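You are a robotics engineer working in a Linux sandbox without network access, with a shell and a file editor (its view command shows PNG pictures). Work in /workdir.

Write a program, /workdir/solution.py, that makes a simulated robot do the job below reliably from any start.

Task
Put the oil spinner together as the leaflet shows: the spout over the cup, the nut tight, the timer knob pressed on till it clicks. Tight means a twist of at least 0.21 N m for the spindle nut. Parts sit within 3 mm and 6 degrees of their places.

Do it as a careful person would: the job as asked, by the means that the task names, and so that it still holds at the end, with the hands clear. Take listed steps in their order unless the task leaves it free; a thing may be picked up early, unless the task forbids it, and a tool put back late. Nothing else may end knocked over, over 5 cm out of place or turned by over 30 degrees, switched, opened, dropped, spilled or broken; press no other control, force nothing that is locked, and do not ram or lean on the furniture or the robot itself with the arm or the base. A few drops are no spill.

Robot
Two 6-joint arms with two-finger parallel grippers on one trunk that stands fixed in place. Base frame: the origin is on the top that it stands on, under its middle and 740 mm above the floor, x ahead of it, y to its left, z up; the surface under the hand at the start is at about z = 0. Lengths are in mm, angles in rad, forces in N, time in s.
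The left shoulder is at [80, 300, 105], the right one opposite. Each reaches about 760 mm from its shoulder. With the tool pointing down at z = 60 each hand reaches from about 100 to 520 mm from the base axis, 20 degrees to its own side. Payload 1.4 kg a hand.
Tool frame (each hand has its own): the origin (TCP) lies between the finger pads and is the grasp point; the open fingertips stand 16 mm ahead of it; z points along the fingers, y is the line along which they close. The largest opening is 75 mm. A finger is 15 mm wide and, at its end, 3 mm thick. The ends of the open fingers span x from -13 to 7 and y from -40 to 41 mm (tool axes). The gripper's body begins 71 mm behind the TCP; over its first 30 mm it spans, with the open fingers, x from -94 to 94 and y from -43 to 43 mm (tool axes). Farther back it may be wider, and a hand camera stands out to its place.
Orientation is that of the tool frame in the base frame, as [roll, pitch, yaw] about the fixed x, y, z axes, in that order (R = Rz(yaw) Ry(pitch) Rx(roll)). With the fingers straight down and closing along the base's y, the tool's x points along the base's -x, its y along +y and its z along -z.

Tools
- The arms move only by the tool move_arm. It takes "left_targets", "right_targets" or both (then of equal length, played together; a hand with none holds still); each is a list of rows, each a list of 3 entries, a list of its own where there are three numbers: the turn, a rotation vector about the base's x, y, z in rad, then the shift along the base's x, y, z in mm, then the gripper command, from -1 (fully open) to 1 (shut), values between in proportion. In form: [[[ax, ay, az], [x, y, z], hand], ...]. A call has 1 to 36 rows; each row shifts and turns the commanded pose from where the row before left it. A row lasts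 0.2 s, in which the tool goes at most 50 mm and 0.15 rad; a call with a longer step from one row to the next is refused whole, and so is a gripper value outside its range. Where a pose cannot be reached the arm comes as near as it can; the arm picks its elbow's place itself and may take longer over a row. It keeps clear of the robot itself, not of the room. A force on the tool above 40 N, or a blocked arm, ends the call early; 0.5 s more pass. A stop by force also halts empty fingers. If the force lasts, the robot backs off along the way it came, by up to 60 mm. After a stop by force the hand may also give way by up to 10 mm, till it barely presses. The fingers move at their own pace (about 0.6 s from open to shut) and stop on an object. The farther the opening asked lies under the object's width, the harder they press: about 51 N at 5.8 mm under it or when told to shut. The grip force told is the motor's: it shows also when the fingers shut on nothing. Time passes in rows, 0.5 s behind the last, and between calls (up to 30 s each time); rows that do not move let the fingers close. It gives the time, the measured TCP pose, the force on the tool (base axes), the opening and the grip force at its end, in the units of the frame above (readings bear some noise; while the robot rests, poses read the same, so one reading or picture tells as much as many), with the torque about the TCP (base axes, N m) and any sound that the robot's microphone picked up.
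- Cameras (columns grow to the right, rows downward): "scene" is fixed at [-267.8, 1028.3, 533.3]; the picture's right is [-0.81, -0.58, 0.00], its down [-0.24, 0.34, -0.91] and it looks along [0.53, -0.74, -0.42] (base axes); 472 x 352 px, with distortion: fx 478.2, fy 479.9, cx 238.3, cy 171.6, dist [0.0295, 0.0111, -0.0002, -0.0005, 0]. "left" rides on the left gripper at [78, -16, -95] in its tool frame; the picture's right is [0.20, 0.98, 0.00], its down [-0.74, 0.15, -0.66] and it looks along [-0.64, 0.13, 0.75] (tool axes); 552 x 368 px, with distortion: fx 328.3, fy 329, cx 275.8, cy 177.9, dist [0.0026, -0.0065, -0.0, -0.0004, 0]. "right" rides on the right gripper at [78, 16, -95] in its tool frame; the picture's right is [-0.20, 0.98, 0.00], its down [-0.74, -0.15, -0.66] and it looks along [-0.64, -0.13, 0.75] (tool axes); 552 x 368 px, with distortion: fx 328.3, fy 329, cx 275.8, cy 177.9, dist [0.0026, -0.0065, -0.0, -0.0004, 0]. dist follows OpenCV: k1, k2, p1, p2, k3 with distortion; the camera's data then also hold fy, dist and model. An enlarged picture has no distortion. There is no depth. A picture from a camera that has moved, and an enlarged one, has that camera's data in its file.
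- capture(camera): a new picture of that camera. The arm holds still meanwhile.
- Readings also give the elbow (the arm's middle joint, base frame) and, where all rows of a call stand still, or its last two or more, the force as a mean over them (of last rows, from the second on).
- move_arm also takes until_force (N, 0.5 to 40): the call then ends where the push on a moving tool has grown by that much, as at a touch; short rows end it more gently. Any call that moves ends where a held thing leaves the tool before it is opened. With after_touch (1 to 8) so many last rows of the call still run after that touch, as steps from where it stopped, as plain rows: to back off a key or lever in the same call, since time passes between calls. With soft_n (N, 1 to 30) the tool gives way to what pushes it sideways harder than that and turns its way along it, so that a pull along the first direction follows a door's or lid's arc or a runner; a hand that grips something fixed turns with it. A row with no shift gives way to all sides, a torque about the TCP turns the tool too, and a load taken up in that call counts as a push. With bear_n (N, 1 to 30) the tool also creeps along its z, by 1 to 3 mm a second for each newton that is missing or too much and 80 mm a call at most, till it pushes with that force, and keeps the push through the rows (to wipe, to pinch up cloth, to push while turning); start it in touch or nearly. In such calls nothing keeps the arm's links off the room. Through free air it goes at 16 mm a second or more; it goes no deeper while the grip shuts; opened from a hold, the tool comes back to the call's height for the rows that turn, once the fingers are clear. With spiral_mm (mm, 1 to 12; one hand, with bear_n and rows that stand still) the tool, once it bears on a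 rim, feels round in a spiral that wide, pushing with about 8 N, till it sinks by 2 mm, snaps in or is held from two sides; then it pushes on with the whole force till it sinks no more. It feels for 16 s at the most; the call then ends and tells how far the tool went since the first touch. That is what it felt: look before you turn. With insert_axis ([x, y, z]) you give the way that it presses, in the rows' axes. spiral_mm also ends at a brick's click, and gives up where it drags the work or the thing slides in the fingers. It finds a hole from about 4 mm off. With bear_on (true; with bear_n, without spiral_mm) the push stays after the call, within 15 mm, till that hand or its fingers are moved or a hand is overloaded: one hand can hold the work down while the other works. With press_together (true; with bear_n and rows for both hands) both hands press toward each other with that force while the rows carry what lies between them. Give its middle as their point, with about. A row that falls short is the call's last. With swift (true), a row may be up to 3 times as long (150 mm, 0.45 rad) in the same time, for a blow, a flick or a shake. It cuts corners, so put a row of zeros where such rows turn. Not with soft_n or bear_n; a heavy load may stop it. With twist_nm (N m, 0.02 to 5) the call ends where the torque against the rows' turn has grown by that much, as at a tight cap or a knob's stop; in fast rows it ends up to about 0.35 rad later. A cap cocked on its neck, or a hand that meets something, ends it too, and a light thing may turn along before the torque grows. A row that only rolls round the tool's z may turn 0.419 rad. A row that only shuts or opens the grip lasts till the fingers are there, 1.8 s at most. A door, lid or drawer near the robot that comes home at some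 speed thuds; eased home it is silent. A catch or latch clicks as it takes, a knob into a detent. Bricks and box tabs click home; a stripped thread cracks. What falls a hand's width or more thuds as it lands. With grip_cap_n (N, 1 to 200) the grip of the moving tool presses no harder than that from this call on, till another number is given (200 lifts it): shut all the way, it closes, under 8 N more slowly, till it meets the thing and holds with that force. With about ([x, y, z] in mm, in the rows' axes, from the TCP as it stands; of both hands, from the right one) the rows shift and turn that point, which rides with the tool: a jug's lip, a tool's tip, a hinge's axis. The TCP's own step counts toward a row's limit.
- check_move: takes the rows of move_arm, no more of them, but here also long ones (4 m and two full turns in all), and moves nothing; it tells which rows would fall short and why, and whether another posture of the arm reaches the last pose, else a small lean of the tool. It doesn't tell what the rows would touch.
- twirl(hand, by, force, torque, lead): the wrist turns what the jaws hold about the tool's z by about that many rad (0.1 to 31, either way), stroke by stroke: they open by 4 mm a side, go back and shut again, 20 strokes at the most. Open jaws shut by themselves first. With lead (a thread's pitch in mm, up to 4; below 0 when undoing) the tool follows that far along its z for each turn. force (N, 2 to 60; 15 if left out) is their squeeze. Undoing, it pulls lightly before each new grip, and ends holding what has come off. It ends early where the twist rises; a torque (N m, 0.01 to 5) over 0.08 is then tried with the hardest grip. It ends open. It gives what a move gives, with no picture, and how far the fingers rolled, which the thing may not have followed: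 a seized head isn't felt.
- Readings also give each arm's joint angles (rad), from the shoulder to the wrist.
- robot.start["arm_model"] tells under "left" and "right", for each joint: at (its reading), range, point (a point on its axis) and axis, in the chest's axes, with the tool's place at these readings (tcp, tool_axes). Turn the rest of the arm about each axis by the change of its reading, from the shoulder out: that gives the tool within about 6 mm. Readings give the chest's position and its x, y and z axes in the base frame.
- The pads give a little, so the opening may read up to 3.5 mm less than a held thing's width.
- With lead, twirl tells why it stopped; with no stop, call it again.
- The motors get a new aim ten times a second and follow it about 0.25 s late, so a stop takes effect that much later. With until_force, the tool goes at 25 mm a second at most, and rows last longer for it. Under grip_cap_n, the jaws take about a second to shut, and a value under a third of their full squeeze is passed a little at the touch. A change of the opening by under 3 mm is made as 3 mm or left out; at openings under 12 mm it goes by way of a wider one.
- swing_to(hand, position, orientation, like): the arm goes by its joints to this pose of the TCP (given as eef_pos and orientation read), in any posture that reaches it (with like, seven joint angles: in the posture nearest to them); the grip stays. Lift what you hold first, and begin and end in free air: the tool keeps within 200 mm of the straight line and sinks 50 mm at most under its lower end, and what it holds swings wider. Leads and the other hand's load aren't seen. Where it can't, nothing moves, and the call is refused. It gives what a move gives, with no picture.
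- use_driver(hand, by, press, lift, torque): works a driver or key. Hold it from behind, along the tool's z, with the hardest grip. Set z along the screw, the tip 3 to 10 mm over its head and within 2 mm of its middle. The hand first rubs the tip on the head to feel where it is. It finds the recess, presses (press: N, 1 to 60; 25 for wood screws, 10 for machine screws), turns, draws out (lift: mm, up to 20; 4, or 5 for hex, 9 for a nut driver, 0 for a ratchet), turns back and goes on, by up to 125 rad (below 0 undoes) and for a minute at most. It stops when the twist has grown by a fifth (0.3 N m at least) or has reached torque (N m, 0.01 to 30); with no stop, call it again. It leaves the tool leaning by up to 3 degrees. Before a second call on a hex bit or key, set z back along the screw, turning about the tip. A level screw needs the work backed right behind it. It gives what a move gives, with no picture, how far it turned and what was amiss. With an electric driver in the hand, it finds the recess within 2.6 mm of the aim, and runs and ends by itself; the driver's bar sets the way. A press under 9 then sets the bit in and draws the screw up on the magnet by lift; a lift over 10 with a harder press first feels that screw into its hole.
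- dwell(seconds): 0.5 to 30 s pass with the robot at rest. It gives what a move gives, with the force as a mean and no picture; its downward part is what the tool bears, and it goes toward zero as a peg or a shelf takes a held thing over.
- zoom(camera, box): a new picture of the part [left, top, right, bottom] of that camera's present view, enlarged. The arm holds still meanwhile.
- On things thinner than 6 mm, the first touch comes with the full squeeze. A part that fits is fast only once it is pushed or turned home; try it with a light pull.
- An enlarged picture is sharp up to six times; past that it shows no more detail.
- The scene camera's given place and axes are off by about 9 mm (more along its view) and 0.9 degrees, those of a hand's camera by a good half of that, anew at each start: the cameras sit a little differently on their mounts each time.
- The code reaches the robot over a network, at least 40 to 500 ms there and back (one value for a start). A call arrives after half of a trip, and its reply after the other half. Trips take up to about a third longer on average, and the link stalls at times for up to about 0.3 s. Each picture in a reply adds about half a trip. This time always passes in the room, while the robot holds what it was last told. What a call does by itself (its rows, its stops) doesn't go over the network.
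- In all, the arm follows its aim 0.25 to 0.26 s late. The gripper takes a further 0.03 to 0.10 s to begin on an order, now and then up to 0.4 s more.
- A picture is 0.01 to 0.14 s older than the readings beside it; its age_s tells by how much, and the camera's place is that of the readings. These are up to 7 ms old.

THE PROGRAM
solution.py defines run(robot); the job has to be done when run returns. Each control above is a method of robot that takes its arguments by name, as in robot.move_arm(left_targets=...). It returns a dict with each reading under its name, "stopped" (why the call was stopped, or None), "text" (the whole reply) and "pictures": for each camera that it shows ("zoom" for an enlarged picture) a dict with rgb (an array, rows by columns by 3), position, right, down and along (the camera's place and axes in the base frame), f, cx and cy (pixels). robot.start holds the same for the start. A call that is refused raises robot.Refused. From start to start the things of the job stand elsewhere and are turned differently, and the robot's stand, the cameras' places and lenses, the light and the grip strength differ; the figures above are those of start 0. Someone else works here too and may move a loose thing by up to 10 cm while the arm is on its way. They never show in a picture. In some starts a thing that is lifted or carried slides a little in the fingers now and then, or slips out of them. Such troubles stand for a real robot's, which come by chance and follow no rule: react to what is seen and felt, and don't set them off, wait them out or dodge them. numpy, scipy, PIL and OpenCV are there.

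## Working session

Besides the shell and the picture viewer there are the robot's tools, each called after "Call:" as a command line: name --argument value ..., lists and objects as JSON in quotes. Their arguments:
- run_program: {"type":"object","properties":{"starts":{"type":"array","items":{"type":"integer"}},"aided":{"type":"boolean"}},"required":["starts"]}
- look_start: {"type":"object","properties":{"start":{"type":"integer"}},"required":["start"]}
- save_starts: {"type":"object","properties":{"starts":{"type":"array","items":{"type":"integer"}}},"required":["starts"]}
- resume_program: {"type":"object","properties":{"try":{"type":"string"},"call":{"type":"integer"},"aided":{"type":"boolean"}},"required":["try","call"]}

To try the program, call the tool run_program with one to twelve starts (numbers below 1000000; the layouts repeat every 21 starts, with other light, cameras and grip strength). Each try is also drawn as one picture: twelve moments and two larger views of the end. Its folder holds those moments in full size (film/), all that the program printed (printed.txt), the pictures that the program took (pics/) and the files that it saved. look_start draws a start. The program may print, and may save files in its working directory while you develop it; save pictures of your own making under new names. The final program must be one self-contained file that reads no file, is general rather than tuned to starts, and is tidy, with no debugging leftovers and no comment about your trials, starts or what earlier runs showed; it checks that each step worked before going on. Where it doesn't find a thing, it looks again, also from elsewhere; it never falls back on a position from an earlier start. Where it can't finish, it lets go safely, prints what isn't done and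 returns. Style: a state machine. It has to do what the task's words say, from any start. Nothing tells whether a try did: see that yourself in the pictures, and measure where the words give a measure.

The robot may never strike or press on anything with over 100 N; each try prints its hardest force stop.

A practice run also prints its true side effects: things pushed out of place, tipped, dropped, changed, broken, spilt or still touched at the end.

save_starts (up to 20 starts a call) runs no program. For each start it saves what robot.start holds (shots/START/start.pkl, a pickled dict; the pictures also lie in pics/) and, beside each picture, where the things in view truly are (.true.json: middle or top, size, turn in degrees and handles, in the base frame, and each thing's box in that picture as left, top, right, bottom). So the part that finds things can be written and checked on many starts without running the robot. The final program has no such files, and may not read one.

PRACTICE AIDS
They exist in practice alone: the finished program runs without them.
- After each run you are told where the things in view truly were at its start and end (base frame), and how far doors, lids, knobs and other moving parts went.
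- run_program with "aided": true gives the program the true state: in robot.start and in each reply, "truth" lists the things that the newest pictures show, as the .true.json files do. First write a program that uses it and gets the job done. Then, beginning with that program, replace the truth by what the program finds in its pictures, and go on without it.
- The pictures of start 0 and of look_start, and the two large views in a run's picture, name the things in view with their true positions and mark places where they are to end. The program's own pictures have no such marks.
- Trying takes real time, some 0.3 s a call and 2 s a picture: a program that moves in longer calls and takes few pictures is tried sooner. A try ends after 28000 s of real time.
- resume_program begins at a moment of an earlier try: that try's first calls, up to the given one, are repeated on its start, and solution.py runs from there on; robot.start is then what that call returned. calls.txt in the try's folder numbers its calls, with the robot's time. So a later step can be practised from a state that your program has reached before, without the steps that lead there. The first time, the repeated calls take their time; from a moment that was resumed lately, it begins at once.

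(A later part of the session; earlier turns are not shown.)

Call:
run_program --starts '[126,127,128,131,134,139,140,141,143,144]'

```text
start 126: the program ran to its end; ended at 1057 s after 509 calls; force stops 0; side effects: none; picture: runs/024_start126/film.png
truly, at the start (base frame, mm): spinner motor base middle [305.0, 169.0, 111.0], turned 4.0 degrees; steel drum middle [441.0, 545.0, 72.0], turned 77.0 degrees; perforated basket middle [278.0, -90.0, 43.0], turned -90.0 degrees; rubber seal middle [236.0, 507.0, 14.0], turned -103.0 degrees; brass hub middle [166.0, 448.0, 12.0], turned -12.0 degrees; oil cup middle [283.0, 607.0, 36.0], turned 72.0 degrees; clear lid middle [518.0, -175.0, 38.0], turned 60.0 degrees; spindle nut middle [110.0, -65.0, 12.0], turned 103.0 degrees; timer knob middle [82.0, 470.0, 11.0], turned 141.0 degrees; basket board middle [370.0, -140.0, 4.0], turned -90.0 degrees; drum board middle [358.0, 507.0, 4.0], turned -90.0 degrees; leaflet middle [645.0, 180.0, 133.0], turned -90.0 degrees
truly, at the end (base frame, mm): spinner motor base middle [312.0, 113.0, 111.0], turned 5.0 degrees; steel drum middle [299.0, 111.0, 149.0], turned 5.0 degrees; perforated basket middle [318.0, 113.0, 172.0], turned -102.0 degrees; oil cup middle [190.0, 102.0, 36.0], turned 85.0 degrees; clear lid middle [319.0, 112.0, 235.0], turned 95.0 degrees; spindle nut middle [318.0, 113.0, 218.0], turned -170.0 degrees; timer knob middle [436.0, 123.0, 71.0], turned 74.0 degrees
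base, find_spinner: it is no longer where it stood
cup: in place
drum: in place
seal: in place
hub: in place
basket: in place
nut: in place
lid: in place
knob: in place
The oil spinner is put together.

start 127: the program ran to its end; ended at 1386 s after 610 calls; force stops 0; side effects: none; picture: runs/024_start127/film.png
truly, at the start (base frame, mm): spinner motor base middle [342.0, 192.0, 111.0], turned -93.0 degrees; steel drum middle [441.0, 537.0, 72.0], turned -88.0 degrees; perforated basket middle [145.0, -80.0, 43.0], turned -82.0 degrees; rubber seal middle [227.0, 411.0, 14.0], turned -3.0 degrees; brass hub middle [52.0, 568.0, 8.0], turned 12.0 degrees; oil cup middle [244.0, 618.0, 36.0], turned 123.0 degrees; clear lid middle [483.0, -229.0, 36.0], turned -136.0 degrees; spindle nut middle [232.0, -254.0, 20.0], turned -136.0 degrees; timer knob middle [62.0, 455.0, 11.0], turned -1.0 degrees; basket board middle [320.0, -140.0, 4.0], turned -90.0 degrees; leaflet middle [595.0, 180.0, 133.0], turned -90.0 degrees; drum board middle [371.0, 545.0, 4.0], turned -88.0 degrees
truly, at the end (base frame, mm): spinner motor base middle [342.0, 192.0, 111.0], turned -93.0 degrees; steel drum middle [343.0, 205.0, 149.0], turned -92.0 degrees; perforated basket middle [342.0, 186.0, 172.0], turned 35.0 degrees; oil cup middle [348.0, 315.0, 36.0], turned 158.0 degrees; clear lid middle [342.0, 188.0, 235.0], turned -77.0 degrees; spindle nut middle [342.0, 186.0, 219.0], turned -50.0 degrees; timer knob middle [336.0, 68.0, 71.0], turned -22.0 degrees
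cup: in place
drum: in place
seal: in place
hub, carry: the left arm stopped: stopped in row 8 (left hand): the held thing left the tool; the commanded pose is now the measured one
hub: in place
basket, fetch: the left arm stopped: stopped in row 7 (left hand): the held thing left the tool; the commanded pose is now the measured one
basket: in place
nut: in place
lid: in place
knob: in place
The oil spinner is put together.

start 128: the program ran to its end; ended at 1253 s after 638 calls; force stops 0; side effects: none; picture: runs/024_start128/film.png
truly, at the start (base frame, mm): spinner motor base middle [291.0, 181.0, 111.0], turned -169.0 degrees; steel drum middle [440.0, 489.0, 72.0], turned -90.0 degrees; perforated basket middle [233.0, -137.0, 43.0], turned 143.0 degrees; rubber seal middle [29.0, 477.0, 6.0], turned -63.0 degrees; brass hub middle [254.0, 492.0, 16.0], turned 89.0 degrees; oil cup middle [239.0, 607.0, 36.0], turned -59.0 degrees; clear lid middle [492.0, -259.0, 38.0], turned -162.0 degrees; spindle nut middle [208.0, -273.0, 20.0], turned 0.0 degrees; timer knob middle [170.0, 481.0, 11.0], turned 89.0 degrees; basket board middle [373.0, -184.0, 4.0], turned -91.0 degrees; drum board middle [370.0, 500.0, 4.0], turned -90.0 degrees; leaflet middle [645.0, 180.0, 133.0], turned -90.0 degrees
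truly, at the end (base frame, mm): spinner motor base middle [291.0, 181.0, 111.0], turned -169.0 degrees; steel drum middle [303.0, 183.0, 149.0], turned -170.0 degrees; perforated basket middle [284.0, 180.0, 172.0], turned 177.0 degrees; brass hub middle [284.0, 180.0, 129.0], turned -2.0 degrees; oil cup middle [410.0, 205.0, 36.0], turned -85.0 degrees; clear lid middle [285.0, 179.0, 235.0], turned -55.0 degrees; spindle nut middle [284.0, 180.0, 219.0], turned 47.0 degrees; timer knob middle [168.0, 158.0, 71.0], turned -149.0 degrees
cup: in place
drum: in place
seal: in place
hub: in place
basket: in place
nut: in place
lid, carry: the spinner is not to be seen
lid, carry: the spinner is not to be seen
lid, carry: the spinner is not to be seen
lid, fetch: it is no longer where it lay
lid, carry: the spinner is not to be seen
lid, carry: the spinner is not to be seen
lid, carry: the spinner is not to be seen
lid, carry: the spinner is not to be seen
lid: in place
knob: in place
The oil spinner is put together.

start 131: the program ran to its end; ended at 1316 s after 696 calls; force stops 0; side effects: none; picture: runs/024_start131/film.png
truly, at the start (base frame, mm): spinner motor base middle [355.0, 68.0, 111.0], turned -10.0 degrees; steel drum middle [430.0, 371.0, 72.0], turned -92.0 degrees; perforated basket middle [238.0, -295.0, 43.0], turned 69.0 degrees; rubber seal middle [288.0, 297.0, 14.0], turned -92.0 degrees; brass hub middle [189.0, 462.0, 15.0], turned 41.0 degrees; oil cup middle [274.0, 473.0, 36.0], turned -92.0 degrees; clear lid middle [486.0, -357.0, 36.0], turned 174.0 degrees; spindle nut middle [163.0, -143.0, 12.0], turned 35.0 degrees; timer knob middle [207.0, 382.0, 19.0], turned -164.0 degrees; basket board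 middle [370.0, -240.0, 4.0], turned -90.0 degrees; drum board middle [361.0, 385.0, 4.0], turned -92.0 degrees; leaflet middle [645.0, 80.0, 133.0], turned -90.0 degrees; orange t-shirt middle [206.0, 668.0, 34.0], its own corners (two of the hem, then the upper outer ends) [[250.0, 654.0, 1.0], [194.0, 651.0, 2.0], [102.0, 646.0, 1.0], [254.0, 719.0, 1.0]], the middle of its top edge [169.0, 672.0, 55.0], 19% lying open
truly, at the end (base frame, mm): spinner motor base middle [355.0, 68.0, 111.0], turned -10.0 degrees; steel drum middle [343.0, 70.0, 149.0], turned -10.0 degrees; perforated basket middle [362.0, 67.0, 172.0], turned 125.0 degrees; brass hub middle [361.0, 67.0, 129.0], turned -142.0 degrees; oil cup middle [235.0, 89.0, 36.0], turned -134.0 degrees; clear lid middle [362.0, 65.0, 235.0], turned -161.0 degrees; timer knob middle [478.0, 45.0, 71.0], turned 0.0 degrees; drum board middle [361.0, 385.0, 4.0], turned -92.0 degrees
cup: in place
knob, fetch: it is no longer where it lay
knob, fetch: it is no longer where it lay
knob, fetch: it is no longer where it lay
knob, fetch: it is no longer where it lay
knob, fetch: it is no longer where it lay
drum, check: the left arm stopped: out of reach
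drum: in place
seal: in place
hub, fetch: the left arm stopped: stopped in row 8 (left hand): the held thing left the tool; the commanded pose is now the measured one
hub, fetch: it is no longer where it lay
hub: in place
basket: in place
nut: in place
lid, fetch: it is no longer where it lay
lid: in place
knob: in place
The oil spinner is put together.

start 134: the program ran to its end; ended at 1323 s after 717 calls; force stops 0; side effects: none; picture: runs/024_start134/film.png
truly, at the start (base frame, mm): spinner motor base middle [370.0, 180.0, 111.0], turned -90.0 degrees; steel drum middle [437.0, 496.0, 72.0], turned -89.0 degrees; perforated basket middle [195.0, -94.0, 43.0], turned -5.0 degrees; rubber seal middle [213.0, 376.0, 14.0], turned -179.0 degrees; brass hub middle [98.0, 444.0, 8.0], turned 110.0 degrees; oil cup middle [217.0, 600.0, 36.0], turned -136.0 degrees; clear lid middle [489.0, -181.0, 38.0], turned 177.0 degrees; spindle nut middle [193.0, -219.0, 20.0], turned 117.0 degrees; timer knob middle [217.0, 487.0, 19.0], turned 134.0 degrees; basket board middle [325.0, -166.0, 4.0], turned -91.0 degrees; drum board middle [367.0, 506.0, 4.0], turned -89.0 degrees; leaflet middle [645.0, 180.0, 133.0], turned -90.0 degrees
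truly, at the end (base frame, mm): spinner motor base middle [370.0, 181.0, 111.0], turned -90.0 degrees; steel drum middle [370.0, 194.0, 149.0], turned -89.0 degrees; perforated basket middle [370.0, 174.0, 172.0], turned 2.0 degrees; brass hub middle [370.0, 174.0, 129.0], turned 117.0 degrees; oil cup middle [370.0, 303.0, 36.0], turned 92.0 degrees; clear lid middle [370.0, 176.0, 235.0], turned 165.0 degrees; spindle nut middle [370.0, 174.0, 219.0], turned 154.0 degrees; timer knob middle [370.0, 56.0, 71.0], turned -121.0 degrees; drum board middle [367.0, 506.0, 4.0], turned -89.0 degrees
cup: in place
drum: in place
seal: in place
hub: in place
basket, carry: the left arm stopped: stopped in row 6 (left hand): the held thing left the tool; the commanded pose is now the measured one
basket: in place
nut, carry: the left arm stopped: stopped in row 5 (left hand): the held thing left the tool; the commanded pose is now the measured one
nut, carry: the left arm stopped: stopped in row 8 (left hand): the held thing left the tool; the commanded pose is now the measured one
nut, choose: the right arm stopped: out of reach
nut: in place
lid: in place
knob: in place
The oil spinner is put together.

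start 139: the program ran to its end; ended at 1361 s after 627 calls; force stops 0; side effects: none; picture: runs/024_start139/film.png
truly, at the start (base frame, mm): spinner motor base middle [357.0, -27.0, 111.0], turned -86.0 degrees; steel drum middle [429.0, 349.0, 72.0], turned 92.0 degrees; perforated basket middle [236.0, -336.0, 43.0], turned -82.0 degrees; rubber seal middle [233.0, 195.0, 14.0], turned -124.0 degrees; brass hub middle [126.0, 200.0, 8.0], turned 71.0 degrees; oil cup middle [117.0, 416.0, 28.0], turned 126.0 degrees; clear lid middle [486.0, -426.0, 37.0], turned -32.0 degrees; spindle nut middle [200.0, -459.0, 20.0], turned -117.0 degrees; timer knob middle [281.0, 357.0, 19.0], turned 114.0 degrees; drum board middle [362.0, 306.0, 4.0], turned -89.0 degrees; basket board middle [335.0, -372.0, 4.0], turned -82.0 degrees; orange t-shirt middle [206.0, 568.0, 34.0], its own corners (two of the hem, then the upper outer ends) [[250.0, 554.0, 1.0], [194.0, 551.0, 2.0], [102.0, 546.0, 1.0], [254.0, 619.0, 1.0]], the middle of its top edge [169.0, 572.0, 55.0], 19% lying open; leaflet middle [645.0, -20.0, 133.0], turned -90.0 degrees; folded blue t-shirt middle [600.0, 605.0, 31.0], turned -89.0 degrees; folded blue t-shirt middle [610.0, 609.0, 10.0], turned -91.0 degrees
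truly, at the end (base frame, mm): spinner motor base middle [357.0, -27.0, 111.0], turned -86.0 degrees; steel drum middle [356.0, -14.0, 149.0], turned -85.0 degrees; perforated basket middle [358.0, -33.0, 172.0], turned 13.0 degrees; brass hub middle [357.0, -33.0, 129.0], turned -25.0 degrees; oil cup middle [349.0, 95.0, 36.0], turned 180.0 degrees; clear lid middle [358.0, -33.0, 235.0], turned 21.0 degrees; spindle nut middle [357.0, -33.0, 219.0], turned 58.0 degrees; timer knob middle [366.0, -151.0, 71.0], turned 19.0 degrees; basket board middle [335.0, -372.0, 4.0], turned -82.0 degrees; orange t-shirt middle [206.0, 568.0, 34.0], its own corners (two of the hem, then the upper outer ends) [[250.0, 554.0, 1.0], [194.0, 551.0, 2.0], [102.0, 546.0, 1.0], [254.0, 619.0, 1.0]], the middle of its top edge [169.0, 572.0, 55.0], 19% lying open; drum board middle [362.0, 306.0, 4.0], turned -89.0 degrees
cup: in place
drum, set_down: the left arm stopped: stopped in row 6 (left hand): the held thing left the tool; the commanded pose is now the measured one
drum: in place
seal: in place
hub: in place
basket: in place
nut: in place
lid: in place
knob: in place
The oil spinner is put together.

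start 140: the program ran to its end; ended at 1522 s after 688 calls; force stops 0; side effects: none; picture: runs/024_start140/film.png
truly, at the start (base frame, mm): spinner motor base middle [337.0, -125.0, 111.0], turned -4.0 degrees; steel drum middle [438.0, 186.0, 72.0], turned -90.0 degrees; perforated basket middle [182.0, -421.0, 42.0], turned -179.0 degrees; rubber seal middle [299.0, 106.0, 14.0], turned -90.0 degrees; brass hub middle [116.0, 142.0, 8.0], turned 125.0 degrees; oil cup middle [231.0, 276.0, 36.0], turned 78.0 degrees; clear lid middle [372.0, -387.0, 38.0], turned 92.0 degrees; spindle nut middle [110.0, -566.0, 12.0], turned -21.0 degrees; timer knob middle [299.0, 172.0, 19.0], turned 150.0 degrees; drum board middle [369.0, 196.0, 4.0], turned -90.0 degrees; basket board middle [370.0, -440.0, 4.0], turned -90.0 degrees; orange t-shirt middle [206.0, 468.0, 34.0], its own corners (two of the hem, then the upper outer ends) [[250.0, 454.0, 1.0], [194.0, 451.0, 2.0], [102.0, 446.0, 1.0], [254.0, 519.0, 1.0]], the middle of its top edge [169.0, 472.0, 55.0], 19% lying open; leaflet middle [645.0, -120.0, 133.0], turned -90.0 degrees; folded blue t-shirt middle [600.0, 505.0, 31.0], turned -89.0 degrees; folded blue t-shirt middle [610.0, 509.0, 10.0], turned -91.0 degrees; white cloth middle [251.0, 679.0, 48.0], its own corners [[290.0, 675.0, 31.0], [333.0, 755.0, 31.0], [143.0, 695.0, 31.0], [211.0, 590.0, 31.0]], 30% lying open
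truly, at the end (base frame, mm): spinner motor base middle [337.0, -125.0, 111.0], turned -4.0 degrees; steel drum middle [325.0, -124.0, 149.0], turned -4.0 degrees; perforated basket middle [343.0, -125.0, 172.0], turned -52.0 degrees; brass hub middle [344.0, -125.0, 129.0], turned 49.0 degrees; oil cup middle [215.0, -117.0, 36.0], turned 132.0 degrees; clear lid middle [346.0, -126.0, 235.0], turned 119.0 degrees; spindle nut middle [344.0, -125.0, 219.0], turned 77.0 degrees; timer knob middle [461.0, -134.0, 71.0], turned -118.0 degrees; orange t-shirt middle [206.0, 468.0, 34.0], its own corners (two of the hem, then the upper outer ends) [[250.0, 454.0, 1.0], [194.0, 451.0, 2.0], [102.0, 446.0, 1.0], [254.0, 519.0, 1.0]], the middle of its top edge [169.0, 472.0, 55.0], 19% lying open; basket board middle [370.0, -440.0, 4.0], turned -90.0 degrees
cup, choose: the left arm stopped: out of reach
cup, choose: it is no longer where it lay
cup: in place
drum, set_down: the left arm stopped: out of reach
drum: in place
seal: in place
hub: in place
basket: in place
nut: in place
lid, enter: it does not go in
lid: in place
knob: in place
The oil spinner is put together.

start 141: the program ran to its end; ended at 1352 s after 637 calls; force stops 0; side effects: none; picture: runs/024_start141/film.png
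truly, at the start (base frame, mm): spinner motor base middle [322.0, 124.0, 111.0], turned 0.0 degrees; steel drum middle [484.0, 403.0, 72.0], turned 175.0 degrees; perforated basket middle [205.0, -183.0, 43.0], turned 171.0 degrees; oil cup middle [322.0, 508.0, 36.0], turned -94.0 degrees; clear lid middle [520.0, -335.0, 38.0], turned -167.0 degrees; spindle nut middle [195.0, -330.0, 20.0], turned 44.0 degrees; timer knob middle [224.0, 375.0, 19.0], turned 52.0 degrees; basket board middle [348.0, -277.0, 4.0], turned -94.0 degrees; orange t-shirt middle [206.0, 668.0, 34.0], its own corners (two of the hem, then the upper outer ends) [[250.0, 654.0, 1.0], [194.0, 651.0, 2.0], [102.0, 646.0, 1.0], [254.0, 719.0, 1.0]], the middle of its top edge [169.0, 672.0, 55.0], 19% lying open; drum board middle [370.0, 400.0, 4.0], turned -90.0 degrees; white cloth middle [251.0, 879.0, 48.0], its own corners [[290.0, 875.0, 31.0], [333.0, 955.0, 31.0], [143.0, 895.0, 31.0], [211.0, 790.0, 31.0]], 30% lying open; slatted board middle [190.0, 920.0, 15.0], turned -90.0 degrees; jar middle [367.0, -142.0, -276.0], turned -96.0 degrees; jar middle [455.0, -142.0, -276.0], turned -87.0 degrees; bamboo cane middle [455.0, -290.0, -310.0], turned 0.0 degrees; bamboo cane middle [455.0, -324.0, -310.0], turned 0.0 degrees
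truly, at the end (base frame, mm): spinner motor base middle [322.0, 124.0, 111.0], turned 0.0 degrees; steel drum middle [309.0, 123.0, 149.0], turned 0.0 degrees; perforated basket middle [328.0, 124.0, 172.0], turned -123.0 degrees; oil cup middle [200.0, 123.0, 36.0], turned -126.0 degrees; clear lid middle [328.0, 122.0, 235.0], turned -103.0 degrees; spindle nut middle [328.0, 124.0, 219.0], turned 155.0 degrees; timer knob middle [446.0, 124.0, 71.0], turned 62.0 degrees; drum board middle [370.0, 400.0, 4.0], turned -90.0 degrees
cup, carry: the left arm stopped: stopped in row 10 (left hand): the held thing left the tool; the commanded pose is now the measured one
cup, choose: no arm can bring it to its place
cup, choose: no arm can bring it to its place
cup, choose: no arm can bring it to its place
cup: in place
drum, set_down: the left arm stopped: out of reach
drum: in place
seal: in place
hub, fetch: the left arm stopped: stopped in row 7 (left hand): the held thing left the tool; the commanded pose is now the measured one
hub: in place
basket, fetch: the left arm stopped: stopped in row 8 (left hand): the held thing left the tool; the commanded pose is now the measured one
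basket: in place
nut: in place
lid: in place
knob: in place
The oil spinner is put together.

start 143: the program ran to its end; ended at 1090 s after 549 calls; force stops 0; side effects: none; picture: runs/024_start143/film.png
truly, at the start (base frame, mm): spinner motor base middle [246.0, -15.0, 111.0], turned 159.0 degrees; steel drum middle [471.0, 299.0, 72.0], turned -175.0 degrees; perforated basket middle [232.0, -324.0, 43.0], turned -46.0 degrees; rubber seal middle [217.0, 289.0, 14.0], turned 62.0 degrees; brass hub middle [288.0, 289.0, 16.0], turned -92.0 degrees; oil cup middle [277.0, 385.0, 36.0], turned -92.0 degrees; clear lid middle [536.0, -364.0, 38.0], turned -81.0 degrees; spindle nut middle [205.0, -479.0, 20.0], turned -132.0 degrees; timer knob middle [212.0, 368.0, 19.0], turned 152.0 degrees; drum board middle [363.0, 296.0, 4.0], turned -92.0 degrees; basket board middle [360.0, -351.0, 4.0], turned -89.0 degrees; orange t-shirt middle [206.0, 568.0, 34.0], its own corners (two of the hem, then the upper outer ends) [[250.0, 554.0, 1.0], [194.0, 551.0, 2.0], [102.0, 546.0, 1.0], [254.0, 619.0, 1.0]], the middle of its top edge [169.0, 572.0, 55.0], 19% lying open; leaflet middle [645.0, -20.0, 133.0], turned -90.0 degrees; folded blue t-shirt middle [600.0, 605.0, 31.0], turned -89.0 degrees; folded blue t-shirt middle [610.0, 609.0, 10.0], turned -91.0 degrees
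truly, at the end (base frame, mm): spinner motor base middle [246.0, -15.0, 111.0], turned 159.0 degrees; steel drum middle [258.0, -19.0, 149.0], turned 159.0 degrees; perforated basket middle [240.0, -13.0, 172.0], turned 71.0 degrees; brass hub middle [240.0, -13.0, 129.0], turned 156.0 degrees; oil cup middle [360.0, -59.0, 36.0], turned -166.0 degrees; clear lid middle [240.0, -13.0, 235.0], turned -13.0 degrees; spindle nut middle [240.0, -13.0, 219.0], turned 38.0 degrees; timer knob middle [130.0, 30.0, 71.0], turned 8.0 degrees; basket board middle [360.0, -351.0, 4.0], turned -89.0 degrees; orange t-shirt middle [206.0, 568.0, 34.0], its own corners (two of the hem, then the upper outer ends) [[250.0, 554.0, 1.0], [194.0, 551.0, 2.0], [102.0, 546.0, 1.0], [254.0, 619.0, 1.0]], the middle of its top edge [169.0, 572.0, 55.0], 19% lying open; drum board middle [363.0, 296.0, 4.0], turned -92.0 degrees
cup: in place
drum: in place
seal: in place
hub: in place
basket: in place
nut: in place
lid: in place
knob: in place
The oil spinner is put together.

start 144: the program ran to its end; ended at 1908 s after 1116 calls; force stops 0; side effects: none; picture: runs/024_start144/film.png
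truly, at the start (base frame, mm): spinner motor base middle [337.0, -43.0, 111.0], turned 172.0 degrees; steel drum middle [440.0, 289.0, 72.0], turned -90.0 degrees; perforated basket middle [262.0, -272.0, 43.0], turned -99.0 degrees; rubber seal middle [205.0, 309.0, 14.0], turned -56.0 degrees; brass hub middle [205.0, 167.0, 15.0], turned 168.0 degrees; oil cup middle [241.0, 424.0, 36.0], turned -154.0 degrees; clear lid middle [435.0, -361.0, 38.0], turned -12.0 degrees; spindle nut middle [192.0, -397.0, 20.0], turned 101.0 degrees; basket board middle [345.0, -335.0, 4.0], turned -99.0 degrees; drum board middle [370.0, 300.0, 4.0], turned -90.0 degrees; leaflet middle [645.0, -20.0, 133.0], turned -90.0 degrees; orange t-shirt middle [206.0, 568.0, 34.0], its own corners (two of the hem, then the upper outer ends) [[250.0, 554.0, 1.0], [194.0, 551.0, 2.0], [102.0, 546.0, 1.0], [254.0, 619.0, 1.0]], the middle of its top edge [169.0, 572.0, 55.0], 19% lying open; folded blue t-shirt middle [600.0, 605.0, 31.0], turned -89.0 degrees
truly, at the end (base frame, mm): spinner motor base middle [337.0, -43.0, 111.0], turned 172.0 degrees; steel drum middle [350.0, -44.0, 149.0], turned 173.0 degrees; perforated basket middle [330.0, -42.0, 172.0], turned -36.0 degrees; oil cup middle [458.0, -60.0, 36.0], turned -45.0 degrees; clear lid middle [332.0, -40.0, 235.0], turned 32.0 degrees; spindle nut middle [330.0, -42.0, 218.0], turned -127.0 degrees; timer knob middle [214.0, -25.0, 71.0], turned -16.0 degrees; orange t-shirt middle [206.0, 568.0, 34.0], its own corners (two of the hem, then the upper outer ends) [[250.0, 554.0, 1.0], [194.0, 551.0, 2.0], [102.0, 546.0, 1.0], [254.0, 619.0, 1.0]], the middle of its top edge [169.0, 572.0, 55.0], 19% lying open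; basket board middle [345.0, -335.0, 4.0], turned -99.0 degrees; drum board middle [370.0, 300.0, 4.0], turned -90.0 degrees
cup: in place
drum: in place
seal: in place
hub: in place
basket: in place
nut: in place
lid, enter: it does not go in
lid, enter: it does not go in
lid, enter: it does not go in
lid, enter: it does not go in
lid: in place
knob: in place
The oil spinner is put together.
```

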